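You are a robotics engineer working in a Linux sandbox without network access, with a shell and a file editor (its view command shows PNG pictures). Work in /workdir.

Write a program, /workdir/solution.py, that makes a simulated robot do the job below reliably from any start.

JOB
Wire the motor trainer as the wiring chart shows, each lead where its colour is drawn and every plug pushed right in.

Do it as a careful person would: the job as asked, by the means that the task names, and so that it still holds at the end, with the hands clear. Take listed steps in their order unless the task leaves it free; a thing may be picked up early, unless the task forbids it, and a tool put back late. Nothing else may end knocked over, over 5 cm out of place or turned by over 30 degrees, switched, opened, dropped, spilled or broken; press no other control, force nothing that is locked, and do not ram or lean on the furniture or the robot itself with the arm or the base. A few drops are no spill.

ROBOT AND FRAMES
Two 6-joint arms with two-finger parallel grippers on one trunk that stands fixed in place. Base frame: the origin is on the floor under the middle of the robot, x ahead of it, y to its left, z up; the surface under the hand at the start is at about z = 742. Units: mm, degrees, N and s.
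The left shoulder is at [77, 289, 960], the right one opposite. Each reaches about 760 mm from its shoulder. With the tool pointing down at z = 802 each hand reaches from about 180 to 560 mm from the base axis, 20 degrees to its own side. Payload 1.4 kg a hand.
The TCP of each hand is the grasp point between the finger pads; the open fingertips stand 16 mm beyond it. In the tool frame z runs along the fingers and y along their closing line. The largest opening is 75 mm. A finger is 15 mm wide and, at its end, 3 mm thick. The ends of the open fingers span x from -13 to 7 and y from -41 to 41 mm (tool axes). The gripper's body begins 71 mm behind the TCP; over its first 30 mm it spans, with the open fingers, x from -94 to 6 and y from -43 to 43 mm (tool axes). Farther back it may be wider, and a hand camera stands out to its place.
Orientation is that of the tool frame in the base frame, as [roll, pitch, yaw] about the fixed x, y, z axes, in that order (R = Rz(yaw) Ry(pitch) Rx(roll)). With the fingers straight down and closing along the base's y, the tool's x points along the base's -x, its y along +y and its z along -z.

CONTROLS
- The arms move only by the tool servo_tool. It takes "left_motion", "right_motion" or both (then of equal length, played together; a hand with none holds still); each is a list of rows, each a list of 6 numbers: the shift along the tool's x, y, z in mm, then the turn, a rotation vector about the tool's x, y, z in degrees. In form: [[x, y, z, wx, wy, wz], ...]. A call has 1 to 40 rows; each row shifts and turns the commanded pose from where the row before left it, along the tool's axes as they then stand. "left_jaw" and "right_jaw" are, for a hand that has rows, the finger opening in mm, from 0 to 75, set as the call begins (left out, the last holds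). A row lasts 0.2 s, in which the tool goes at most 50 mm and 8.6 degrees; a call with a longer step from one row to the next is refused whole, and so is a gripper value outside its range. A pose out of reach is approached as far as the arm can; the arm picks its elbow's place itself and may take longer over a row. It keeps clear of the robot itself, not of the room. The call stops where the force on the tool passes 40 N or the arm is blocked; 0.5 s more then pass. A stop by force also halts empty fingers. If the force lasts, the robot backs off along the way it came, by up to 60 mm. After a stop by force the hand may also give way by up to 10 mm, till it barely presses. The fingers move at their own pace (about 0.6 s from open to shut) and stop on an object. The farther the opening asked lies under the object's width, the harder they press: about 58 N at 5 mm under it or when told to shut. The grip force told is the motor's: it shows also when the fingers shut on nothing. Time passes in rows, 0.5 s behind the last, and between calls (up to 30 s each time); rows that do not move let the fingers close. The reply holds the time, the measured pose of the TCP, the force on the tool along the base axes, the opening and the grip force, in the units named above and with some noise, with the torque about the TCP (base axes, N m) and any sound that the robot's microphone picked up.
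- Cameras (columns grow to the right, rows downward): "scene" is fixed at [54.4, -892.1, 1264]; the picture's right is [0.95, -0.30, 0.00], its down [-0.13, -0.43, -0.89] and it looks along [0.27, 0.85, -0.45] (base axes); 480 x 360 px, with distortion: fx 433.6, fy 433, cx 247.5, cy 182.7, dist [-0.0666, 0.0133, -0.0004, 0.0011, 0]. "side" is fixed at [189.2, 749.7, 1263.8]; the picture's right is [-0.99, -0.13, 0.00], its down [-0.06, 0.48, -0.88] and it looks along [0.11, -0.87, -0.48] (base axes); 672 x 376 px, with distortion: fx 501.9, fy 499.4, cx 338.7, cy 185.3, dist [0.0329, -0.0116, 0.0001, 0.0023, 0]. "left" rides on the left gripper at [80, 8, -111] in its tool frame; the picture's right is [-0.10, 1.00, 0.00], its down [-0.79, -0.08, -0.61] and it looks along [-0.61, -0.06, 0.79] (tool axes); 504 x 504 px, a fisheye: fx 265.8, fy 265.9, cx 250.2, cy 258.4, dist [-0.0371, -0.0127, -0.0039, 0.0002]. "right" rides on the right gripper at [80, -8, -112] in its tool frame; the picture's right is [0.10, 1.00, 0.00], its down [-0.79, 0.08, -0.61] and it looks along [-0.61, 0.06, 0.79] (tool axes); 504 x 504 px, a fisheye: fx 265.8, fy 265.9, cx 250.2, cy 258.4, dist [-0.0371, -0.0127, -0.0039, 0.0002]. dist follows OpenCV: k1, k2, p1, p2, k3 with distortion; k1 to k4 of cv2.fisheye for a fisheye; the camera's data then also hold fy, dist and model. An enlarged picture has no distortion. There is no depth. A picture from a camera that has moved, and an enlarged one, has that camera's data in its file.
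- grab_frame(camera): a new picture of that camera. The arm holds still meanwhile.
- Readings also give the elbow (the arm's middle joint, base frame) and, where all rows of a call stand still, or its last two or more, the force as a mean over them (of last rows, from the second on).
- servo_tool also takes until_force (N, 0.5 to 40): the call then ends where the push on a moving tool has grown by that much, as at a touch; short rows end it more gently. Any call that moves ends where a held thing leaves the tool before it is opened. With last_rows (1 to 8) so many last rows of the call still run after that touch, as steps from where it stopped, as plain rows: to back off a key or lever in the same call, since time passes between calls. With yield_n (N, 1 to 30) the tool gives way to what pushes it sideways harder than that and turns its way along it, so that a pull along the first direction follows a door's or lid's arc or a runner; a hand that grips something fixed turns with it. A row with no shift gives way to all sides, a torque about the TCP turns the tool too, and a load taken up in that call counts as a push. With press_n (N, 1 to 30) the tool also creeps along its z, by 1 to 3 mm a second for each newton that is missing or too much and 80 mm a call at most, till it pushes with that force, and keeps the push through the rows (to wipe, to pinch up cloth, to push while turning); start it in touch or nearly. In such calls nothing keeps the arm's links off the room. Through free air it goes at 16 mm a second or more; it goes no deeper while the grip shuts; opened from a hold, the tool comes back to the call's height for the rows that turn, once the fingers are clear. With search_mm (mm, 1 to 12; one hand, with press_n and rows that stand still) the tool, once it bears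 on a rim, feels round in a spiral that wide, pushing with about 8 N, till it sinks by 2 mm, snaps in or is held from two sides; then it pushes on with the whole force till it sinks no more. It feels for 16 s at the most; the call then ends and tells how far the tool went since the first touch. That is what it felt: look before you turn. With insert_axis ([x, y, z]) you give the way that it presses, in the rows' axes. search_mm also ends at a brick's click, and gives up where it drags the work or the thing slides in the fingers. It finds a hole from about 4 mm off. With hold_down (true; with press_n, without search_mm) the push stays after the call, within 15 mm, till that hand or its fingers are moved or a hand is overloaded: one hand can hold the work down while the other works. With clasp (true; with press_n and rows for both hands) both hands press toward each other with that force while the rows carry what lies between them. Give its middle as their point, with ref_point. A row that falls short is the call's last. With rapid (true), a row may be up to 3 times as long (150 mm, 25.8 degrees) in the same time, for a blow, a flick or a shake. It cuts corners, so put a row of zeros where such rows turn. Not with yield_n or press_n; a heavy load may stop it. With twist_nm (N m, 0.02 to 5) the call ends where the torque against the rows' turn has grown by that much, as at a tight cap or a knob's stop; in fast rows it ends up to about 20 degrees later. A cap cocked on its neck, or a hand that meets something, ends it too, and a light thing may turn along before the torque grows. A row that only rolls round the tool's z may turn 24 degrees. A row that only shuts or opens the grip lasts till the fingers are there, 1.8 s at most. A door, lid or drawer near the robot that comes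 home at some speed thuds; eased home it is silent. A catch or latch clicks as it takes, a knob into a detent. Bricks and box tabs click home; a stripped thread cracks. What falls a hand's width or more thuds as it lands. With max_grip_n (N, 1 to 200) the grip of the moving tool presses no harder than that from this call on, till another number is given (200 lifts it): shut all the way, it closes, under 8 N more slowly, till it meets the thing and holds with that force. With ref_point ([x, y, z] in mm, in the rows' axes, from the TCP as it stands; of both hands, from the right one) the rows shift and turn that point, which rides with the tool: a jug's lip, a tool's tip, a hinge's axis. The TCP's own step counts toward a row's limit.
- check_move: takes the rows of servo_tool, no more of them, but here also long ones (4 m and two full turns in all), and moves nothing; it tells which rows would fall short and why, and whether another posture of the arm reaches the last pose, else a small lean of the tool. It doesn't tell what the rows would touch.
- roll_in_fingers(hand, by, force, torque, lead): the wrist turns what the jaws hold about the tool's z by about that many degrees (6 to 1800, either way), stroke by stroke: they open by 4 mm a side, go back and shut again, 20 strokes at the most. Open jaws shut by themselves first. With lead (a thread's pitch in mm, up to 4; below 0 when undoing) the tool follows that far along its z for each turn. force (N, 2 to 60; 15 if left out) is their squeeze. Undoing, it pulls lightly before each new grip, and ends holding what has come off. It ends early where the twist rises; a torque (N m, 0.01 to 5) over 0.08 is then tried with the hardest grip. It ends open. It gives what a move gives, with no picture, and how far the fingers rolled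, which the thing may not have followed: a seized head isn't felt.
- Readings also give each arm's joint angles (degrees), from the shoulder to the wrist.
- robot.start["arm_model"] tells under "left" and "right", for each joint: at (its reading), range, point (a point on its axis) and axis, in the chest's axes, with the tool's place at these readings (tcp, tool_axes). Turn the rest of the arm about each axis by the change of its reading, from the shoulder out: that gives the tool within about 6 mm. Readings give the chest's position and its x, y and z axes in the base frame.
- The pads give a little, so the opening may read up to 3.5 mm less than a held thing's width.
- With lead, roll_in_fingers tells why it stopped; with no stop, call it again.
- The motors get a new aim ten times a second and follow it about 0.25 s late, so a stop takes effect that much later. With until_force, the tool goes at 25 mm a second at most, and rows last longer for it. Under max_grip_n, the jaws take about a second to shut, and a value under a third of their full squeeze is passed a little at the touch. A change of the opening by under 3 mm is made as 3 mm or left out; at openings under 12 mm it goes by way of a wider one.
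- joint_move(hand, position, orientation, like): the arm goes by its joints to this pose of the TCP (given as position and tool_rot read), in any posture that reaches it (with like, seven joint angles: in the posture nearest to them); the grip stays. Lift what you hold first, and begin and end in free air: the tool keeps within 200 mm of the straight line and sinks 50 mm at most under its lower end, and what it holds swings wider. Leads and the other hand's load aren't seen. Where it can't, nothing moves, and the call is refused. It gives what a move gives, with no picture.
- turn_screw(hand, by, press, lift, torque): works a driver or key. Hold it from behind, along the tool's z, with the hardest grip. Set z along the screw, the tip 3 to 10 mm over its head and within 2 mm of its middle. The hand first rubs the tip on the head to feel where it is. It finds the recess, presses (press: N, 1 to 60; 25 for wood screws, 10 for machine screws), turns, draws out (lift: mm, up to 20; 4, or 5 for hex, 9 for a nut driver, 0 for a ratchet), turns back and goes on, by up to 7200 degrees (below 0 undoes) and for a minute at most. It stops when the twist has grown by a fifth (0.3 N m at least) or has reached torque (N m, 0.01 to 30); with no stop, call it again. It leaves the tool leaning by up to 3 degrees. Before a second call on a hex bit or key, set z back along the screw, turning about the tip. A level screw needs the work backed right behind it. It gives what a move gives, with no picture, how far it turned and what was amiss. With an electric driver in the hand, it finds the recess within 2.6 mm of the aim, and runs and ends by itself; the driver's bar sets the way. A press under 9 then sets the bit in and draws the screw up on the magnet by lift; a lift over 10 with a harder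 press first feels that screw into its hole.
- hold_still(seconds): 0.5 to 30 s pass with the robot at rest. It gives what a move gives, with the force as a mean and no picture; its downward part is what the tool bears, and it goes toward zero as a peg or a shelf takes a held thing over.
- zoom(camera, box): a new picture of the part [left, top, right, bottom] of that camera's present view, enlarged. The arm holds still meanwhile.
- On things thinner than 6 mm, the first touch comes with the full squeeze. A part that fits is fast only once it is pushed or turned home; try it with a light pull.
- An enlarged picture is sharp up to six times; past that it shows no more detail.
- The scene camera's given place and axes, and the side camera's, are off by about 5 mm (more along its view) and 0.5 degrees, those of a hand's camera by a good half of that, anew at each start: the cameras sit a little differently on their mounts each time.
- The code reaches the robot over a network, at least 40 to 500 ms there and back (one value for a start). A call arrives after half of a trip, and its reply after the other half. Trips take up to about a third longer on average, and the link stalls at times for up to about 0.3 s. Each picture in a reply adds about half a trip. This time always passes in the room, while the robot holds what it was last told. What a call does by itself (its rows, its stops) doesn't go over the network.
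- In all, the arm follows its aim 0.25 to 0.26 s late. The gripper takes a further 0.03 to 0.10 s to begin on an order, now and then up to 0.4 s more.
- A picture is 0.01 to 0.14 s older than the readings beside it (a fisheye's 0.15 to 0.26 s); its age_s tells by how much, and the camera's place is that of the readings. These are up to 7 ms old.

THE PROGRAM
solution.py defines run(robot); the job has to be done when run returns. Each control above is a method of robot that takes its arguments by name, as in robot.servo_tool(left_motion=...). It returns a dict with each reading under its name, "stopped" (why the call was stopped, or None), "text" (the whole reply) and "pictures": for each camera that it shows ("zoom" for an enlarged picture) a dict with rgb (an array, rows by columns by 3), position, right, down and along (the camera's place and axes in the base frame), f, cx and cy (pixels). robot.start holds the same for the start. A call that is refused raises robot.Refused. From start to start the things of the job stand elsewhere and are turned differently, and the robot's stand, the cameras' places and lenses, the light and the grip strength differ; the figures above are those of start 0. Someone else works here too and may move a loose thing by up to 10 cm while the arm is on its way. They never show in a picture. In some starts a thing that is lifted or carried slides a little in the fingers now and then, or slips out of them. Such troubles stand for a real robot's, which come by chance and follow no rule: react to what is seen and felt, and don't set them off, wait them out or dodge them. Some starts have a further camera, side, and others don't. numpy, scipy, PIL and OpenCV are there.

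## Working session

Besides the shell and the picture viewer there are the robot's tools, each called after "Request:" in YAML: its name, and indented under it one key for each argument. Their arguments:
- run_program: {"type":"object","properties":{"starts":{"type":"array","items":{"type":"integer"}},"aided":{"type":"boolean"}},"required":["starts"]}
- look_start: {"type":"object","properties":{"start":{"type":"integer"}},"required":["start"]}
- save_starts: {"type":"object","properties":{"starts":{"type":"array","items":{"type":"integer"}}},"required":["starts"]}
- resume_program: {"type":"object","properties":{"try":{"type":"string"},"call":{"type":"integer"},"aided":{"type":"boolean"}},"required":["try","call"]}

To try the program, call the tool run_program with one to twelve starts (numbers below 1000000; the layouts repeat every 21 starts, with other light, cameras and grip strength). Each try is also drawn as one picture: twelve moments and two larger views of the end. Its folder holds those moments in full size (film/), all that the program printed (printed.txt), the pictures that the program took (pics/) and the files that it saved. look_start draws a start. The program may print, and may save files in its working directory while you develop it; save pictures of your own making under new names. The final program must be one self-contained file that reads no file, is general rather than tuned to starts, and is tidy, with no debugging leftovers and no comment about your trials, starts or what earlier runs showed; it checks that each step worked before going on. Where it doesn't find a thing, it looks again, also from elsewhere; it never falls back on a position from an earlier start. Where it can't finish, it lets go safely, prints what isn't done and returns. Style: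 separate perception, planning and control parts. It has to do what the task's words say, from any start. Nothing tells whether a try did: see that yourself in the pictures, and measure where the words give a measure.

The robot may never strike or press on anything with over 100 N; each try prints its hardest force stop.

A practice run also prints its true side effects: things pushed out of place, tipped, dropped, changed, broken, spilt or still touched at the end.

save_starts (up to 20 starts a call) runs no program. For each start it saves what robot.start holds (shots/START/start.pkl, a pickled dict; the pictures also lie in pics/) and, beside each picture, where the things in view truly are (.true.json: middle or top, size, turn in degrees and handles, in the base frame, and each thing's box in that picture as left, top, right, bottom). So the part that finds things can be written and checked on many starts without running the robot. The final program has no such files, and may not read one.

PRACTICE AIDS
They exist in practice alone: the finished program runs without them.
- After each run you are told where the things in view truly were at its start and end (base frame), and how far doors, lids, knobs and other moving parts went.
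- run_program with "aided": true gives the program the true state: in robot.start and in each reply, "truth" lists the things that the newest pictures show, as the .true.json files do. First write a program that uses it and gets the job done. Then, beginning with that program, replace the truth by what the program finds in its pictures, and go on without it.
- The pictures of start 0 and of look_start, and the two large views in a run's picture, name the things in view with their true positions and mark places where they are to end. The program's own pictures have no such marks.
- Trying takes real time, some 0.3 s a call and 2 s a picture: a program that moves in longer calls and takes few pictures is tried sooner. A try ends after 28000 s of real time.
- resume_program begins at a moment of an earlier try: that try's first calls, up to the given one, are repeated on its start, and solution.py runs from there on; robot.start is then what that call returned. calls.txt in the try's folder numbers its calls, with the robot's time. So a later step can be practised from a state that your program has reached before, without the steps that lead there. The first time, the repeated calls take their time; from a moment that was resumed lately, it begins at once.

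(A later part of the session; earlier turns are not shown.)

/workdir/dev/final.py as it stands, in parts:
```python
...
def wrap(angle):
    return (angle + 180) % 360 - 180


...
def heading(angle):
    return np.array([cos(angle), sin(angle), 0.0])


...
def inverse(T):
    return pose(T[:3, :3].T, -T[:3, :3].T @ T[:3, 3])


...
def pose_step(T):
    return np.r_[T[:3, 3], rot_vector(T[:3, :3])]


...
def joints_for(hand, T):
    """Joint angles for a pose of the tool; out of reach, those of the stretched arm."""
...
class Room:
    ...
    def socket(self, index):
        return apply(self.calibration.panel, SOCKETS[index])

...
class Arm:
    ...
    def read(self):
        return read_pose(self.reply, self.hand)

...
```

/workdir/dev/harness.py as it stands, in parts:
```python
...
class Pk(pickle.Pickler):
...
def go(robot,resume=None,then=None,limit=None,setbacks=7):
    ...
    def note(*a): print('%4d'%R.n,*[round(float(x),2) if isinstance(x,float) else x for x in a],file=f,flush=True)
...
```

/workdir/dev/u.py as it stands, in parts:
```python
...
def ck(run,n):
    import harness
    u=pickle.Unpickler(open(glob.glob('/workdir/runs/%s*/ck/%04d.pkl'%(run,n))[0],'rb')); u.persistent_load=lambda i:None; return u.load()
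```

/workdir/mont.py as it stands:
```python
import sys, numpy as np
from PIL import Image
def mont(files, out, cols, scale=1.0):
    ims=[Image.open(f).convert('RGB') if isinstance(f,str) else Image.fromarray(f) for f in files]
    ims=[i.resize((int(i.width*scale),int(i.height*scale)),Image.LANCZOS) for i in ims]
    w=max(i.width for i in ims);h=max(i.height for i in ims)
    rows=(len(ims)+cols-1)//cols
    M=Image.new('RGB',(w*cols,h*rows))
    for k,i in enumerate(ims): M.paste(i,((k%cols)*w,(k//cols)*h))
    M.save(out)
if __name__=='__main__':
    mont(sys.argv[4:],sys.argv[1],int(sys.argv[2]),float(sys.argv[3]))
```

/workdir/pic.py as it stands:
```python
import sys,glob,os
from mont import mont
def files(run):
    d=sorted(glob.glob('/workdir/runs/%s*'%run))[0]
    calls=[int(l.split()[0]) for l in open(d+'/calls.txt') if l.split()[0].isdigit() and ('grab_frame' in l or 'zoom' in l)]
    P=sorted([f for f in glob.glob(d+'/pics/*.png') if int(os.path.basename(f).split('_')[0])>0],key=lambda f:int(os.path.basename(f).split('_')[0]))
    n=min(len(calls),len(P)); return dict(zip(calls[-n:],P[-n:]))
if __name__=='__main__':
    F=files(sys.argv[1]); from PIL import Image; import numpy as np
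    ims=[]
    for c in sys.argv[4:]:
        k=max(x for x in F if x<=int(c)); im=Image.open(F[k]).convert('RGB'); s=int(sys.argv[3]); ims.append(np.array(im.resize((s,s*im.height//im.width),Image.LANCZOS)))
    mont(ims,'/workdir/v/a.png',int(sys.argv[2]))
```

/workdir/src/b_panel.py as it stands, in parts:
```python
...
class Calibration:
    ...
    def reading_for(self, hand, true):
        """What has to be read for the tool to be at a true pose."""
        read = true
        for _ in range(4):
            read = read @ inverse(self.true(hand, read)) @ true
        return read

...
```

```bash
cd /workdir; cat dev/harness.py; cat dev/u.py; ls runs/026_start111; ls runs/026_start111/ck | head -20
```

```text
import sys,pickle,json,os,traceback,time,glob
sys.path.insert(0,'/workdir/dev'); sys.path.insert(0,'/workdir')
import prog
from prog import *
from PIL import Image
np.set_printoptions(precision=1,suppress=True,linewidth=220,legacy='1.25')
class Wrap:
    def __init__(s,rb,n=0): s.rb=rb; s.n=n; s.start=rb.start; s.Refused=rb.Refused; s.last=rb.start; s.truth=None
    def __getattr__(s,k):
        def f(**kw):
            r=getattr(s.rb,k)(**kw); s.n+=1
            if 'clock' in r: s.last=r
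            if r.get('truth'): s.truth=r['truth']
            if r.get('heard') and 'snap' not in str(r['heard']): prog.note('HEARD',r['heard'])
            return r
        return f
class Pk(pickle.Pickler):
    def persistent_id(s,o): return 'R' if isinstance(o,Wrap) else None
def go(robot,resume=None,then=None,limit=None,setbacks=7):
    R=Wrap(robot); f=open('log.txt','w'); os.makedirs('fits',exist_ok=True); os.makedirs('ck',exist_ok=True); cnt=[0]; last={}
    def note(*a): print('%4d'%R.n,*[round(float(x),2) if isinstance(x,float) else x for x in a],file=f,flush=True)
    def show(kind,*a):
        if kind!='fit': return
        pics,plug,edges,found=a; p=pics[0]; im=np.clip(p.rgb,0,255).astype(np.uint8).copy(); pts=edges[0][0]
        for u,ok in zip(p.project(apply(plug,pts)),found): cv2.circle(im,tuple(np.int32(u*16)),14,(0,255,255) if ok else (255,0,255),-1,8,4)
        k=last[R.n]=last.get(R.n,-1)+1; Image.fromarray(im).save('fits/%04d_%d.jpg'%(R.n,k),quality=88)
        if k==0:
            q=copy.copy(p); q.rgb=p.rgb.astype(np.uint8); pickle.dump((q,plug),open('fits/%04d.pkl'%R.n,'wb'))
    ctx={}
    def dump(tag,p,*a):
        q=copy.copy(p); q.rgb=p.rgb.astype(np.uint8); c=dict(ctx); cal=c.pop('calibration',None)
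        pickle.dump(dict(c,tag=tag,pic=q,a=a,panel=cal and cal.panel,truth=R.truth),open('fits/d%04d_%s.pkl'%(R.n,tag),'wb'))
    prog.dump=dump; prog.context=lambda **k:ctx.update(k)
    class Done(Exception): pass
    def checkpoint(job,tag,*a):
        note('==',tag,*a,'t=%.0f'%R.last['clock'],dict(job.room.plugged)); Pk(open('ck/%04d.pkl'%R.n,'wb')).dump(job)
        if tag=='plug':
            cnt[0]+=1
            if limit and cnt[0]>limit: raise Done
    def setback(job,e):
        note('SETBACK',e)
        if not isinstance(e,Setback): traceback.print_exc(file=f)
        ctx['n']=ctx.get('n',0)+1
        if ctx['n']>setbacks: raise Done
    prog.setback=setback
    prog.note,prog.show,prog.checkpoint=note,show,checkpoint; t0=time.time()
    try:
        if resume:
            u=pickle.Unpickler(open(resume,'rb')); u.persistent_load=lambda i:R; job=u.load(); R.n=int(os.path.basename(resume)[:4])
            then(job,R) if then else (job.wire(),[job.attempt(h.park) for h in job.hands.values()],note('GIVEUP',job.undone()))
        else: prog.run(R)
    except Done: pass
    except Exception: traceback.print_exc(file=f); print('ERR')
    note('END real %.0f cpu %.0f'%(time.time()-t0,time.process_time())); f.flush()
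import sys,pickle,glob,json,os
sys.path.insert(0,'/workdir/dev'); sys.path.insert(0,'/workdir')
from prog import *
import prog
from mont import mont
from PIL import Image
np.set_printoptions(precision=2,suppress=True,linewidth=170)
def loadD(f):
    c,D=pickle.load(open(f,'rb'))
    for p in D.values(): p.rgb=p.rgb.astype(np.float32)
    return c,D
def u8(a): return np.clip(np.nan_to_num(a),0,255).astype(np.uint8)
def ck(run,n):
    import harness
    u=pickle.Unpickler(open(glob.glob('/workdir/runs/%s*/ck/%04d.pkl'%(run,n))[0],'rb')); u.persistent_load=lambda i:None; return u.load()
calls.txt
ck
film
film.png
fits
log.txt
pics
printed.txt
solution.py
0025.pkl
0040.pkl
0052.pkl
0068.pkl
0075.pkl
0082.pkl
0089.pkl
0096.pkl
0173.pkl
0264.pkl
0345.pkl
```

```bash
cd /workdir; python3 pic.py 026_start111 2 500 73 80; ls runs/026_start111/pics | sed -n 30,50p
```

```text
033_right.png
037_left.json
037_left.png
038_zoom.json
038_zoom.png
039_zoom.json
039_zoom.png
042_left.json
042_left.png
043_zoom.json
043_zoom.png
066_left.json
066_left.png
067_zoom.json
067_zoom.png
070_left.json
070_left.png
086_left.json
086_left.png
087_zoom.json
087_zoom.png
```

```bash
cd /workdir; cat > dev/t30.py <<'E'
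from u import *
import sys
j=ck('026_start108',86); h=j.hands['left']
print(h.reply['text'][:1200])
print('read',h.read[:3,3],'cmd',h.command[:3,3]); print(joints_for('left',h.read),joints_for('left',h.command))
print(j.grasps[-1][:3,3], joints_for('left',j.grasps[-1]))
j=ck('026_start117',40); h=j.hands['left']
print(h.reply['text'][:1200])
print('read',h.read[:3,3],'cmd',h.command[:3,3]); print(joints_for('left',h.read),joints_for('left',h.command))
print(j.grasps[-1][:3,3], joints_for('left',j.grasps[-1]))
E
cd dev; python3 t30.py
```

```text
clock: 132.0
left_position: [336.7, 200.2, 925.5]
left_tool_rot: [-177.3, -18.2, 167.8]
left_force: [0.8, 0.3, -0.2]
left_moment: [0.07, 0.03, -0.05]
left_finger_gap: 28.0
left_finger_force: 0.0
left_joint angles: [16.8, 32.3, 0.0, 81.4, 84.3, 85.8, 4.3]
left_elbow: [213.9, 253.1, 1182.7]
right_position: [260.7, -428.3, 1006.0]
right_tool_rot: [-178.9, -3.8, -176.6]
right_force: [-0.8, 0.3, 0.0]
right_moment: [-0.01, 0.0, 0.0]
right_finger_gap: 74.9
right_finger_force: 0.1
right_joint angles: [-25.4, 3.3, 0.0, 96.1, 83.4, 92.8, -28.8]
right_elbow: [92.0, -315.1, 1223.9]
left joints allow a turn about the tool's z of: [120.0, -110.0]
chest position: [0.0, 0.1, 959.9]
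chest axes: [[1.0, 0.0, 0.0], [0.0, 1.0, 0.0], [0.0, 0.0, 1.0]]
read [336.7 200.2 925.5] cmd [333.9 196.2 778.2]
[16.8 32.2 81.5 84.2 85.9  4.4] [17.2 50.9 88.7 64.3 85.2  5.5]
[336.2 206.6 762.5] [15.7 52.6 89.4 61.7 86.7  7.5]
clock: 69.2
left_position: [222.7, 187.5, 798.4]
left_tool_rot: [-174.6, 40.4, 91.7]
left_force: [-1.1, -1.5, 1.9]
left_moment: [0.04, 0.06, 0.0]
left_finger_gap: 28.6
left_finger_force: 0.0
left_joint angles: [12.3, -0.6, 0.0, 155.8, 20.0, 49.5, -76.3]
left_elbow: [76.9, 295.9, 1224.1]
right_position: [277.1, -423.7, 1001.2]
right_tool_rot: [-178.1, 1.8, 175.1]
right_force: [-0.7, 0.9, -0.2]
right_moment: [-0.04, -0.02, -0.02]
right_finger_gap: 75.0
right_finger_force: 0.0
right_joint angles: [-25.4, 2.0, 0.0, 97.5, 78.2, 91.2, -20.5]
right_elbow: [85.9, -311.9, 1224.1]
left joints allow a turn about the tool's z of: [30.0, -40.0]
chest position: [0.1, -0.1, 960.0]
chest axes: [[1.0, 0.0, 0.0], [0.0, 1.0, 0.0], [0.0, 0.0, 1.0]]
head pan, tilt: [-9.4, 68.0]
read [222.7 187.5 798.4] cmd [222.  187.1 771. ]
[ 12.2  -0.6 155.9  19.9  49.5 -76.3] [ 12.1   7.8 158.    9.7  49.2 -76.5]
[207.1 186.9 760.6] [ 11.7  10.5 161.    4.6  47.7 -73.8]
```

```bash
cd /workdir; python3 - <<'E'
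s=open('dev/harness.py').read()
s=s.replace("""            if r.get('heard') and""","""            for l in r.get('text','').split('\\n'):
                if k not in ('grab_frame','zoom') and l.strip() and not re.match(r'(clock|(left|right)[_ ](position|tool_rot|force|moment|finger|joint|elbow|mean)|chest |head pan|heard)',l): prog.note('TEXT',l[:300])
            if r.get('heard') and""").replace("import sys,pickle","import re,sys,pickle")
open('dev/harness.py','w').write(s)
E
cat > solution.py <<'E'
import sys; sys.path.insert(0,'/workdir/dev')
import harness
def run(robot):
    harness.go(robot,resume='/workdir/runs/026_start108/ck/0079.pkl',limit=1,setbacks=0)
E
```

```text
(no output)
```

Request:
resume_program:
  try: "026_start108"
  call: 79

```text
start 108: the program ran to its end; ended at 132 s after 7 calls; force stops 0; side effects: none; picture: runs/027_start108/film.png
truly, at the start (base frame, mm): red patch lead middle [320.0, 318.0, 745.0]; red plug middle [308.0, 222.0, 748.0], turned 6.0 degrees; red plug middle [349.0, 226.0, 748.0], turned 6.0 degrees; black patch lead middle [421.0, 268.0, 745.0]; black plug middle [388.0, 177.0, 748.0], turned -6.0 degrees; black plug middle [429.0, 172.0, 748.0], turned 169.0 degrees; yellow patch lead middle [545.0, 288.0, 745.0]; yellow plug middle [499.0, 203.0, 748.0], turned -14.0 degrees; yellow plug middle [539.0, 192.0, 748.0], turned -14.0 degrees; green patch lead middle [377.0, -335.0, 746.0]; green plug middle [316.0, -252.0, 748.0], turned 25.0 degrees; green plug middle [359.0, -247.0, 748.0], turned 28.0 degrees; blue patch lead middle [429.0, -326.0, 746.0]; blue plug middle [400.0, -241.0, 748.0], turned -140.0 degrees; blue plug middle [438.0, -222.0, 748.0], turned -175.0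 degrees; orange patch lead middle [515.0, -321.0, 745.0]
truly, at the end (base frame, mm): red patch lead middle [440.0, 164.0, 800.0]; red plug middle [320.0, 199.0, 751.0], turned 97.0 degrees; red plug middle [451.0, 88.0, 803.0], turned -130.0 degrees; black patch lead middle [421.0, 268.0, 745.0]; black plug middle [388.0, 177.0, 748.0], turned -6.0 degrees; black plug middle [429.0, 172.0, 748.0], turned 169.0 degrees; yellow patch lead middle [545.0, 288.0, 745.0]; yellow plug middle [499.0, 203.0, 748.0], turned -14.0 degrees; yellow plug middle [539.0, 192.0, 748.0], turned -14.0 degrees; green patch lead middle [377.0, -335.0, 746.0]; green plug middle [316.0, -252.0, 748.0], turned 25.0 degrees; green plug middle [359.0, -247.0, 748.0], turned 28.0 degrees; blue patch lead middle [429.0, -326.0, 746.0]; blue plug middle [400.0, -241.0, 748.0], turned -140.0 degrees; blue plug middle [438.0, -222.0, 748.0], turned -175.0 degrees; orange patch lead middle [515.0, -321.0, 745.0]
```

```bash
cd /workdir; ./lg 027_start108 | cut -c1-400; grep TEXT runs/027_start108/log.txt
```

```text
 79 == plug red t=120 {0: 'red'}
 81 scan black 748.0 [(0.79, ([387., 189.]), -98), (0.76, ([428., 184.]), -98), (0.71, ([238., 36.]), -15), (0.59, ([199., 35.]), 150)]
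 81 scan yellow 748.0 []
 81 scan green 748.0 []
 81 scan blue 748.0 []
 81 scan orange 748.0 []
 81 scan red 748.0 [(1.06, ([325., 207.]), 172)]
 82 pitches [(2, 0.84), (14, 0.97), (24, 0.82), (35, 0.7)]
 82 plugs red [(([323., 209., 751.]), 172, 14)]
 82 grasp left [322.8 208.5 750.7] jaw 28.0 swing 51.66 cost 2.74 facing -7.51
 82 tight route 0.49 9.0
 83 TEXT left hand out of reach, approached as far as the arm can: row 9 (row 9: joint 4 at its end (1 is at the shoulder); short by 3.0 mm and 5.0 degrees)
 85 hover [-1.7 2.1 -0.2 0.1 5.7 0. ] 0.91 0.84
 86 desc 8 [4. 4.1 152.7]
 86 SETBACK the arm is held back
 86 END real 10 cpu 3
  83 TEXT left hand out of reach, approached as far as the arm can: row 9 (row 9: joint 4 at its end (1 is at the shoulder); short by 3.0 mm and 5.0 degrees)
```

```bash
cd /workdir; cat > solution.py <<'E'
import sys; sys.path.insert(0,'/workdir/dev')
import harness
from harness import *
def then(job,R):
    h=job.hands['left']
    prog.note([k for k in h.reply])
    T=job.grasps[-1]
    rows=[pose_step(inverse(h.read)@job.calibration.reading_for('left',T)).tolist()]
    r=R.check_move(left_motion=rows); prog.note({k:v for k,v in r.items() if k!='pictures'})
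    h.command=h.read
    try: h.go(T,mm=5)
    except Exception as e: prog.note(e)
    prog.note({k:v for k,v in h.reply.items() if k not in('pictures',)})
def run(robot):
    harness.go(robot,resume='/workdir/runs/026_start117/ck/0040.pkl',then=then,setbacks=0)
E
```

```text
(no output)
```

Request:
resume_program:
  try: "026_start117"
  call: 40

```text
start 117: the program ran to its end; ended at 72 s after 2 calls; force stops 0; side effects: none; picture: runs/028_start117/film.png
truly, at the start (base frame, mm): red patch lead middle [197.0, 266.0, 745.0]; red plug middle [176.0, 171.0, 748.0], turned 0.0 degrees; red plug middle [218.0, 171.0, 748.0], turned 0.0 degrees; black patch lead middle [363.0, 288.0, 745.0]; black plug middle [295.0, 219.0, 748.0], turned -30.0 degrees; black plug middle [330.0, 197.0, 748.0], turned 144.0 degrees; yellow patch lead middle [456.0, 301.0, 745.0]; yellow plug middle [398.0, 223.0, 748.0], turned -23.0 degrees; yellow plug middle [436.0, 206.0, 748.0], turned -23.0 degrees; green patch lead middle [201.0, -336.0, 745.0]; green plug middle [206.0, -239.0, 748.0], turned 163.0 degrees; green plug middle [247.0, -251.0, 748.0], turned -15.0 degrees; blue patch lead middle [350.0, -354.0, 746.0]; blue plug middle [308.0, -271.0, 748.0], turned 12.0 degrees; blue plug middle [343.0, -255.0, 748.0], turned 12.0 degrees; orange patch lead middle [382.0, -372.0, 746.0]
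truly, at the end (base frame, mm): red patch lead middle [197.0, 266.0, 745.0]; red plug middle [176.0, 171.0, 748.0], turned 0.0 degrees; red plug middle [218.0, 171.0, 748.0], turned 0.0 degrees; black patch lead middle [363.0, 288.0, 745.0]; black plug middle [295.0, 219.0, 748.0], turned -30.0 degrees; black plug middle [330.0, 197.0, 748.0], turned 144.0 degrees; yellow patch lead middle [456.0, 301.0, 745.0]; yellow plug middle [398.0, 223.0, 748.0], turned -23.0 degrees; yellow plug middle [436.0, 206.0, 748.0], turned -23.0 degrees; green patch lead middle [201.0, -336.0, 745.0]; green plug middle [206.0, -239.0, 748.0], turned 163.0 degrees; green plug middle [247.0, -251.0, 748.0], turned -15.0 degrees; blue patch lead middle [350.0, -354.0, 746.0]; blue plug middle [308.0, -271.0, 748.0], turned 12.0 degrees; blue plug middle [343.0, -255.0, 748.0], turned 12.0 degrees; orange patch lead middle [382.0, -372.0, 746.0]
```

```bash
cd /workdir; cat runs/028_start117/log.txt | cut -c1-1800
```

```text
  40 ['stopped', 'text', 'clock', 'left_position', 'left_tool_rot', 'left_force', 'left_moment', 'left_finger_gap', 'left_finger_force', 'left_joint angles', 'left_elbow', 'right_position', 'right_tool_rot', 'right_force', 'right_moment', 'right_finger_gap', 'right_finger_force', 'right_joint angles', 'right_elbow', "left joints allow a turn about the tool's z of", 'chest position', 'chest axes', 'head pan, tilt', 'pictures']
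  41 TEXT every row is in reach
  41 {'stopped': None, 'text': 'every row is in reach', 'every row is in reach': ''}
  42 {'stopped': None, 'text': "clock: 71.7\nleft_position: [220.2, 183.7, 757.5]\nleft_tool_rot: [-174.2, 40.8, 92.3]\nleft_force: [-1.6, 3.0, 8.4]\nleft_moment: [0.06, -0.09, 0.11]\nleft_finger_gap: 28.3\nleft_finger_force: 0.1\nleft_joint angles: [13.2, 12.0, 0.0, 159.3, 3.0, 49.2, -74.5]\nleft_elbow: [133.0, 282.9, 1218.1]\nright_position: [277.3, -423.9, 1001.3]\nright_tool_rot: [-178.1, 1.8, 175.1]\nright_force: [-1.0, -0.1, -0.8]\nright_moment: [0.0, -0.01, -0.04]\nright_finger_gap: 75.0\nright_finger_force: 0.0\nright_joint angles: [-25.4, 2.0, 0.0, 97.4, 78.2, 91.2, -20.5]\nright_elbow: [85.9, -312.8, 1224.0]\nleft joints allow a turn about the tool's z of: [10.0, -30.0]\nchest position: [-0.0, -0.1, 960.0]\nchest axes: [[1.0, 0.0, 0.0001], [0.0, 1.0, 0.0], [-0.0001, 0.0, 1.0]]\nhead pan, tilt: [-9.4, 68.0]", 'clock': 71.7, 'left_position': [220.2, 183.7, 757.5], 'left_tool_rot': [-174.2, 40.8, 92.3], 'left_force': [-1.6, 3.0, 8.4], 'left_moment': [0.06, -0.09, 0.11], 'left_finger_gap': 28.3, 'left_finger_force': 0.1, 'left_joint angles': [13.2, 12.0, 0.0, 159.3, 3.0, 49.2, -74.5], 'left_elbow': [133.0, 282.9, 1218.1], 'right_position': [277.3, -423.9, 1001.3], 'right_tool_rot': [-178.1, 1.8, 175.1], 'right_force': [-1.0, -0.1, -0.8], 'right_moment': [0.0, -0.01, -0.04], 'right_finger_gap': 75.0, 'right_finger_force': 0.0, 'right_joint angles': [-25.4, 2.0, 0.0, 97.4, 78.2, 91.2, -20.5], 'right_elbow': [85.9, -312.8, 1224.0], "left joints allow a turn about the tool's z of": [10.0, -30.0], 'chest position': [-0.0, -0.1, 960.0], 'chest axes': [[1.0, 0.0, 0.0001], [0.0, 1.0, 0.0], [-0.0001, 0.0, 1.0]], 'head pan, tilt': [-9.4, 68.0]}
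  42 END real 2 cpu 0
```

```bash
cd /workdir; ./sm 026_start105 7; ./lg 026_start105 66 145 | grep -vE "desc|ends| held|scan|pitches|frees"
```

```text
## 026_start105 |red@25 h22? h21? h22? M S0 |red@89 <108 stop the held thing left th> <108 !! plug isn't between fingers> |red@111 <126 !! plug isn't between fingers> |red@128 TURN <140 stop the held thing left th> <140 !! plug isn't between fingers> |red@142 TURN |bla@159 h10? h10 M S1 |bla@218 <230 !! plug isn't between fingers> |bla@232 <246 stop the force on the tool > <246 !! arm met something on its way> |bla@251 h35? h21? h12? S6!(None) <303 !! plug didn't stay in its socket> |bla@303 <335 !! plug isn't between fingers> |yel@337 h20? h20? S2 |yel@382 h13 S8 |gre@427 h12 S9 |gre@475 h16? h16 S3 |blu@522 h18 S10 |blu@566 h27 S5 |ora@608 TOW h16 S11 |ora@651 h16 S7 <711 REVIEW {}> |red@711 h32 <752 stop the arm was blocked; t> S4!(2.75) <769 stop the arm was blocked; t> S4!(2.42) <786 stop the arm was blocked; t> S4!(2.47) |bla@791 ... <858 END real 2500 cpu 98>
 66 tip [0.7 0.4 -2.5] [-1. 0.3 5.4] None
 67 tip [0.6 1. -4.3] [-0.1 -0.9 14.4] None
 68 MISSED [-1.2 1.1 -3.5]
 72 line 0 [1.9 1.6 -0.1 0.1 0.1 0. ]
 78 tip [-0.1 -0.5 -6.2] [0.8 0.3 4.9] None
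 79 tip [-0.2 0.6 -13. ] [1.3 -0.5 10.2] None
 80 tip [-0.7 1.1 -15.2] [0.2 0.1 15.7] None
 81 tip [-1.8 0.7 -17.1] [0.9 -0.1 21.2] None
 82 tip [-3.5 2.9 -19. ] [-1.2 0.5 23.8] None
 83 tip [-5.4 2.9 -24.4] [-0.5 -0.2 24.6] snap
 89 rise 0 red 0.26 0.83 0.99
 89 SEATED red 0 snap True rise 0.26 True
 89 == plug red t=171 {0: 'red'}
 92 plugs red [(([323., 103., 749.]), 178, -1)]
 92 grasp left [322.7 102.6 749.5] jaw 33.61 swing 80.73 cost 7.74 facing 12.61
 95 hover [-0. 0.8 0.4 5.1 -1.4 0. ] 0.94 0.99
 99 down [1.3 -2.5 5.5] [-0.5 -0.2 5.5]
 101 shut [-1.1 -2.9 3.4] 10.1 55.7
 102 == picked red t=198 {0: 'red'}
 102 PIVOT 80.73 to 16 [-174. 72.9 42.7]
 105 loose 11.1 7.4
 106 push 1.5 lag -4.69 [3.2 -2.1 -3.6 0.5 1.1 -0.2] [1.6 0.3 1. ]
 107 push 0.66 lag -1.85 [2.2 -0.5 1.2 -0.1 0.1 0.2] [1.9 -1.3 0.5]
 108 push 0.32 lag -2.6 [2.7 1.4 2. -0.4 -0.1 0.3] [0.4 -0.3 0.4]
 108 SETBACK the plug isn't between the fingers
 111 == plug red t=218 {0: 'red'}
 113 plugs red []
 116 plugs red [(([437., 110., 752.]), 176, 14)]
 116 grasp left [437.1 110.4 752.3] jaw 44.64 swing 83.87 cost 22.27 facing -64.28
 119 hover [-0.3 -0.1 0.4 -2.1 2.8 0. ] 0.93 1.0
 123 down [-0.1 -0.9 0.1] [-0.3 2. 3.1]
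 124 reshut 13.7
 126 shut [2.6 -2. 5.6] 0.0 44.3
 126 SETBACK the plug isn't between the fingers
 128 == plug red t=255 {0: 'red'}
 131 plugs red [(([442., 106., 749.]), 154, -2)]
 131 TURN left 128.61 12.1 to [353.6 228.3 759.5]
 134 hover [-0.9 -3.3 2. 1.8 -0.5 -0. ] 0.9 0.99
 138 down [0.8 0.4 0.6] [-0.4 0.3 2.4]
 140 shut [11.3 -2.6 9.3] 0.0 44.2
 140 SETBACK the plug isn't between the fingers
 142 == plug red t=281 {0: 'red'}
 145 plugs red [(([445., 108., 750.]), 146, -3)]
 145 TURN left 135.85 9.96 to [353. 227.7 759.6]
```

```bash
cd /workdir; cat > gs <<'E'
#!/usr/bin/env python3
# gs RUN : every grasp and what came of it
import sys,glob,re,os
for d in sorted(glob.glob('/workdir/runs/%s*'%sys.argv[1]),key=lambda d:int(d.split('start')[1])):
    if not os.path.exists(d+'/log.txt'): continue
    out=None
    def flush():
        if out and len(out)>1 and (len(sys.argv)<3 or re.search(sys.argv[2],' '.join(out))): print(' '.join(out))
    for l in open(d+'/log.txt'):
        l=re.sub(r'\s+',' ',l.replace('array','')).replace('[ ','[').strip(); w=l.split()
        if len(w)<2 or not w[0].isdigit(): continue
        k=w[1]; N=lambda s:[float(x) for x in re.findall(r'-?\d+\.?\d*',s)]
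        if k=='==' and w[2]=='plug': flush(); out=['%s@%s %s%d'%(d.split('start')[1],w[0],w[3][:3],l.count("'%s'"%w[3])+1)]; pl=''
        elif out is None: continue
        elif k=='plugs': pl=l
        elif k=='grasp':
            n=N(l.split('grasp')[1]); p=N(pl.split('plugs')[1]); P=min([p[i:i+5] for i in range(0,len(p),5)],key=lambda q:abs(q[0]-n[0])+abs(q[1]-n[1]))
            out.append('%s(%d,%d,%d a%d p%d) j%d sw%d c%.1f f%d'%(w[2][0],*P,*n[3:7]))
        elif k=='TURN': out.append('TURN')
        elif k=='down': out.append('dz%.0f'%N(l)[3])
        elif k=='shut': out.append('gap%.1f'%N(l)[4])
        elif k=='holds': out.append('h%d/%d%s'%(round(float(w[2])),round(float(w[4])),'?' if float(w[-1])<0.8 else ''))
        elif k=='MISSED': out.append('M')
        elif k=='SEATED': out.append('S%s%s(%s)'%(w[3],'' if w[5]=='True' else '!',w[7]))
        elif k=='SETBACK': out.append('!!'+' '.join(w[3:7]))
    flush()
E
chmod +x gs; ./gs 026 ' (red|bla|yel|gre|blu|ora)2' | grep -v "held back" | cut -c1-150
```

```text
105@89 red2 l(323,103,749 a178 p-1) j33 sw80 c7.7 f12 dz6 gap10.1 !!plug isn't between the
105@111 red2 l(437,110,752 a176 p14) j44 sw83 c22.3 f-64 dz0 gap0.0 !!plug isn't between the
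105@128 red2 TURN dz1 gap0.0 !!plug isn't between the
105@142 red2 TURN dz-1 gap11.0
105@218 bla2 l(340,113,752 a-175 p19) j28 sw65 c3.5 f4 dz-2 gap2.3 !!plug isn't between the
105@232 bla2 l(317,98,744 a-172 p4) j31 sw69 c5.2 f15 dz9 gap11.2 !!arm met something on
105@251 bla2 l(310,90,751 a162 p13) j42 sw74 c20.0 f-70 dz5 gap10.9 h35/21? h21/21? h12/21? S6!(None) !!plug didn't stay in
105@303 bla2 l(393,-26,798 a164 p0) j43 sw-71 c17.1 f-150 dz-2 gap0.0 !!plug isn't between the
105@382 yel2 l(419,168,756 a21 p17) j28 sw-43 c1.0 f21 dz-2 gap10.8 h13/21 S8(0.51)
105@475 gre2 r(260,-249,751 a-154 p14) j28 sw63 c3.4 f26 dz3 gap10.9 h16/15? h16/15 S3(0.12)
105@566 blu2 r(379,-260,753 a-137 p13) j28 sw82 c6.2 f43 dz-2 gap11.0 h27/20 S5(0.45)
105@651 ora2 r(456,-255,750 a3 p4) j28 sw-43 c1.1 f3 dz-1 gap10.9 h16/17 S7(0.06)
105@711 red2 l(320,127,750 a166 p-2) j30 sw80 c6.5 f-6 dz-0 gap11.1 h32/22 S4!(2.75) S4!(2.42) S4!(2.47)
105@791 bla2 !!loose black plug is
106@83 red2 l(262,105,751 a180 p7) j30 sw58 c3.4 f7 dz6 gap11.1 h19/15 S4(0.19)
106@225 bla2 l(277,102,745 a149 p0) j36 sw83 c11.7 f-8 dz9 gap10.5 !!plug isn't between the
106@250 bla2 !!loose black plug is
106@307 bla2 !!black plug can't be
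106@311 bla2 !!loose black plug is
106@408 yel2 l(394,136,758 a10 p18) j28 sw-41 c1.0 f10 dz-2 gap10.8 h13/20? h24/20? S8(0.19)
109@71 red2 l(325,137,752 a175 p16) j28 sw49 c2.7 f-4 !!is no free way
109@74 red2 l(325,136,751 a174 p17) j28 sw67 c4.2 f-5 dz-2 gap10.9 h37/31? h38/31? h31/31 M S4!(8.97) S4(-0.85)
109@198 bla2 l(424,97,753 a161 p12) j30 sw78 c5.5 f-11 dz4 gap11.2 h7/15 h-10/24? h-32/24? !!arm met something on
109@253 bla2 l(447,110,746 a-37 p-3) j28 sw-51 c1.6 f-37 dz3 gap11.2 h2/11 h21/21 S6(-2.83)
109@375 yel2 l(477,146,757 a2 p19) j28 sw-40 c1.0 f2 dz-2 gap10.5 h18/21 S8(0.59)
109@467 gre2 !!green plug can't be
109@470 gre2 !!green plug can't be
109@473 gre2 !!green plug can't be
109@476 gre2 !!loose green plug is
110@69 red2 l(491,164,753 a170 p13) j28 sw76 c4.9 f-9 dz0 gap10.9 h34/38 M M M S4!(None) S4(None)
110@218 bla2 l(490,148,748 a42 p7) j28 sw-47 c1.7 f41 !!plug isn't where it
110@224 bla2 l(490,150,750 a38 p14) j30 sw-45 c2.1 f30 dz10 gap0.0 !!plug isn't between the
110@238 bla2 l(488,160,750 a43 p17) j30 sw-48 c2.4 f50 dz2 gap11.1 h19/28 !!arm met something on
110@271 bla2 l(460,67,804 a12 p-1) j28 sw-49 c1.3 f11 dz-1 gap10.6 h35/28 S6(-0.17)
110@373 yel2 l(522,217,757 a22 p20) j28 sw-40 c1.0 f21 dz-2 gap10.6 h21/19 S8(0.09)
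110@480 gre2 !!loose green plug is
110@558 gre2 r(421,-222,762 a-179 p50) j31 sw31 c1.6 f-21 !!plug isn't where it
112@68 red2 l(255,227,752 a-179 p12) j28 sw54 c2.8 f0 dz-3 gap11.0 h21/19 S4(0.83)
112@174 bla2 l(341,218,755 a82 p25) j28 sw-34 c1.0 f82 dz-2 gap11.3 h-1/17? h21/17? h19/17? S6(0.43)
112@264 yel2 l(437,223,757 a0 p18) j28 sw-42 c1.0 f0 !!plug isn't where it
112@270 yel2 l(437,221,756 a1 p17) j30 sw-30 c2.6 f8 dz-2 gap10.8 !!plug isn't between the
112@296 yel2 l(335,196,751 a6 p0) j28 sw-60 c2.8 f5 dz3 gap10.8 h19/16 S8(0.39)
112@381 gre2 r(281,-183,751 a-129 p17) j28 sw72 c4.4 f50 dz0 gap11.0 h24/13 S3(-0.39)
113@404 bla2 TURN dz-2 gap12.5
113@425 bla2 r(307,-524,753 a4 p-6) j28 sw71 c4.5 f-175 !!plug isn't where it
113@487 bla2 l(366,141,746 a60 p7) j28 sw-53 c1.7 f59 dz3 gap11.2 !!plug isn't between the
115@69 red2 l(311,255,750 a180 p-1) j30 sw67 c4.4 f7 dz0 gap11.3 h25/15 S4(-0.23)
115@158 bla2 l(391,247,749 a50 p16) j28 sw-44 c1.0 f50 dz-2 gap11.3 h10/14 S6(-0.69)
115@246 yel2 l(372,221,759 a7 p20) j28 sw-40 c1.0 f7 dz-2 gap10.8 h16/15 S8(0.98)
115@330 gre2 r(297,-147,752 a-157 p17) j29 sw79 c7.7 f22 dz-2 gap11.0 h19/12 S3(-0.91)
118@69 red2 l(330,184,751 a173 p-2) j28 sw67 c4.0 f-6 !!is no free way
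118@72 red2 l(329,183,751 a172 p14) j30 sw69 c4.5 f-15 dz-3 gap11.2 h30/26 S4(0.28)
118@160 bla2 l(389,173,750 a148 p18) j28 sw65 c3.6 f-31 dz-1 gap11.0 h21/19 S6(0.32)
118@252 yel2 l(550,168,754 a-1 p16) j28 sw-38 c1.1 f-1 dz-3 gap10.6 h19/21 S8(-0.11)
118@338 gre2 r(304,-200,753 a-161 p14) j35 sw66 c7.2 f41 dz1 gap0.0 !!plug isn't between the
118@353 gre2 r(301,-192,751 a-173 p16) j35 sw75 c8.6 f29 dz-1 gap11.2 h26/15? h26/15? S3!(10.58) S3(-0.38)
118@469 blu2 r(426,-225,756 a-20 p17) j28 sw-42 c1.0 f-19 dz-3 gap10.4 h15/18 S5(0.18)
118@560 ora2 r(431,-217,758 a-27 p20) j28 sw-39 c1.0 f-27 dz1 gap10.1 !!plug isn't between the
118@582 ora2 r(408,-208,754 a2 p7) j28 sw-47 c1.1 f2 dz-1 gap11.0 h15/15 S7(-0.29)
```

```bash
cd /workdir; ls runs | cut -c1-3 | uniq -c | tr '\n' ' '; cat > dev/t31.py <<'E'
import sys,glob,re,os,numpy as np
from u import *
N=lambda s:[float(x) for x in re.findall(r'-?\d+\.?\d*',s)]
rows=[]
for d in sorted(sum([glob.glob('/workdir/runs/%s*'%a) for a in sys.argv[1:]],[])):
    if not os.path.exists(d+'/log.txt'): continue
    cur={};col=None;cks=None
    for l in open(d+'/log.txt'):
        l=re.sub(r'\s+',' ',l.replace('array','')).replace('[ ','[').strip(); w=l.split()
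        if len(w)<2 or not w[0].isdigit(): continue
        k=w[1]
        if k=='==' and w[2]=='plug':
            col=w[3]; nth=l.count("'%s'"%col)+1; at=int(w[0])
            if nth==1: cur[col]={}
        elif col is None: continue
        elif k=='plugs' and w[2]==col:
            p=N(l.split('plugs')[1]); m=5 if len(p)%5==0 else 4; P=[p[i:i+m] for i in range(0,len(p),m)]
            if nth==1: cur[col]['P']=P
            elif P and cur.get(col,{}).get('S') is not None and 'done' not in cur[col]:
                c=cur[col]; c['done']=1
                if len(c['P'])==2 and 'g' in c:
                    a,b=sorted(c['P'],key=lambda q:abs(q[0]-c['g'][0])+abs(q[1]-c['g'][1]))
                    side=np.sign(np.cross(heading(a[3]),np.subtract(b[:3],a[:3]))[2])
                    try: j=ck(os.path.basename(d),at); so=j.room.socket(c['S'])
                    except Exception as e: continue
                    rel=np.subtract(P[0][:3],so)
                    rows.append((col,side,os.path.basename(d)[:3]+'_'+d.split('start')[1],c['S'],a[3],c['f'],wrap(c['f']+90*side),*(np.subtract(b[:2],so[:2])),*rel[:2],P[0][2],P[0][3],c.get('tow',0)))
        elif nth==1 and k=='grasp': cur[col]['g']=N(l.split('grasp')[1])
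        elif nth==1 and k=='TOW': cur[col]['tow']=1
        elif nth==1 and k=='holds': cur[col]['f']=float(w[w.index('facing')+1])
        elif nth==1 and k=='SEATED': cur[col]['S']=int(w[3])
for r in sorted(rows): print('%-6s side %2d %-8s S%-2d pin %4d seatf %4d s %4d  was (%4d,%4d) now (%4d,%4d,%d) a %4d %s'%(*r[:-1],'tow'*r[-1]))
E
cd dev; python3 t31.py 026 024 023 022 2>&1 | cut -c1-130
```

```text
      1 002       1 003       1 004       1 005       1 006       1 007       1 008       1 009       1 010       1 011       1 012       1 013       2 014       8 015       1 016       6 017       1 018       1 019       1 020       1 021       1 022       1 023       4 024       1 025      12 026       1 027       1 028 Traceback (most recent call last):
  File "/workdir/dev/t31.py", line 23, in <module>
    side=np.sign(np.cross(heading(a[3]),np.subtract(b[:3],a[:3]))[2])
                                        ~~~~~~~~~~~^^^^^^^^^^^^^
ValueError: operands could not be broadcast together with shapes (2,) (3,) 
```

```bash
cd /workdir/dev; sed -i "s/m=5 if len(p)%5==0 else 4; P=\[p\[i:i+m\] for i in range(0,len(p),m)\]/m=5 if len(p)%5==0 else 4 if len(p)%4==0 else 3; P=[p[i:i+m] for i in range(0,len(p),m)]; P=[q[:2]+[750]+q[2:3] if len(q)<5 and q[2]<700 else q for q in P]/" t31.py; python3 t31.py 026 024 017 2>&1 | cut -c1-130
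```

```text
Traceback (most recent call last):
  File "/workdir/dev/t31.py", line 23, in <module>
    side=np.sign(np.cross(heading(a[3]),np.subtract(b[:3],a[:3]))[2])
                                  ~^^^
IndexError: list index out of range
```

```bash
cd /workdir/dev; grep -h " plugs " ../runs/024*/log.txt | head -3;  grep -h " plugs " ../runs/017*/log.txt | head -3; python3 t31.py 026 2>&1 | cut -c1-130
```

```text
  30   plugs red [(array([285., 162., 749.]), -103, 4, 0.88), (array([246., 167., 752.]), -106, 8, 0.84)]
  79   plugs red [(array([314., 150., 758.]), 170, 26, 0.91)]
 122   plugs black [(array([369., 138., 744.]), -92, -5, 0.76), (array([329., 137., 747.]), -78, 1, 0.13)]
black  side -1 026_105  S1  pin  -91 seatf   21 s  -68  was ( -92, 119) now ( -78,  94,752) a -175 
black  side -1 026_106  S1  pin  -98 seatf    5 s  -84  was (-108, 151) now ( -99, 111,745) a  149 
black  side -1 026_109  S1  pin -103 seatf  -27 s -117  was ( -55, 134) now ( -35, 102,753) a  161 
black  side -1 026_110  S1  pin  -88 seatf    2 s  -87  was ( -28, 140) now ( -47,  93,748) a   42 
black  side -1 026_113  S1  pin  -78 seatf  -23 s -113  was ( -73, 129) now ( -71,  77,760) a  101 
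black  side  1 026_115  S1  pin   -9 seatf   18 s  108  was (  11, 160) now (  22, 135,749) a   50 
blue   side -1 026_118  S10 pin   79 seatf  131 s   41  was (  64,-147) now (  54,-114,756) a  -20 
blue   side  1 026_105  S10 pin   82 seatf   37 s  127  was (  12,-162) now (  29,-113,753) a -137 
green  side -1 026_109  S9  pin  105 seatf  124 s   34  was (  -8,-220) now (   7,-131,756) a    0 
green  side  1 026_115  S9  pin   91 seatf  144 s -125  was (   0,-192) now (  19,-153,752) a -157 
orange side -1 026_105  S11 pin   71 seatf   31 s  -58  was ( 131, -87) now ( 101, -68,750) a    3 tow
orange side  1 026_118  S11 pin   61 seatf  -14 s   75  was ( 119,-115) now (  61, -66,758) a  -27 
red    side  1 026_105  S0  pin -106 seatf  -94 s   -4  was (-125, 104) now ( -88,  46,749) a  178 
red    side  1 026_110  S0  pin  -74 seatf  -93 s   -3  was ( -80, 101) now ( -41,  68,753) a  170 
red    side  1 026_115  S0  pin -109 seatf -115 s  -25  was ( -76, 123) now ( -57, 104,750) a  180 
yellow side -1 026_105  S2  pin -119 seatf  -63 s -153  was ( 138, 149) now (  96, 117,756) a   21 
yellow side -1 026_106  S2  pin  -95 seatf  -88 s -178  was ( 132, 116) now ( 104,  94,758) a   10 
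yellow side -1 026_109  S2  pin  -85 seatf  -93 s  176  was ( 170, 127) now ( 144, 104,757) a    2 
yellow side -1 026_112  S2  pin  -97 seatf  -93 s  176  was ( 164, 106) now ( 133,  85,757) a    0 
yellow side -1 026_115  S2  pin  -98 seatf  -64 s -154  was ( 165, 100) now (  96,  71,759) a    7 
yellow side  1 026_110  S2  pin  -97 seatf  -99 s   -9  was ( 264, 101) now (  80, 135,757) a   22 tow
yellow side  1 026_118  S2  pin  -70 seatf  -93 s   -3  was ( 213,  96) now ( 166,  80,754) a   -1 
```

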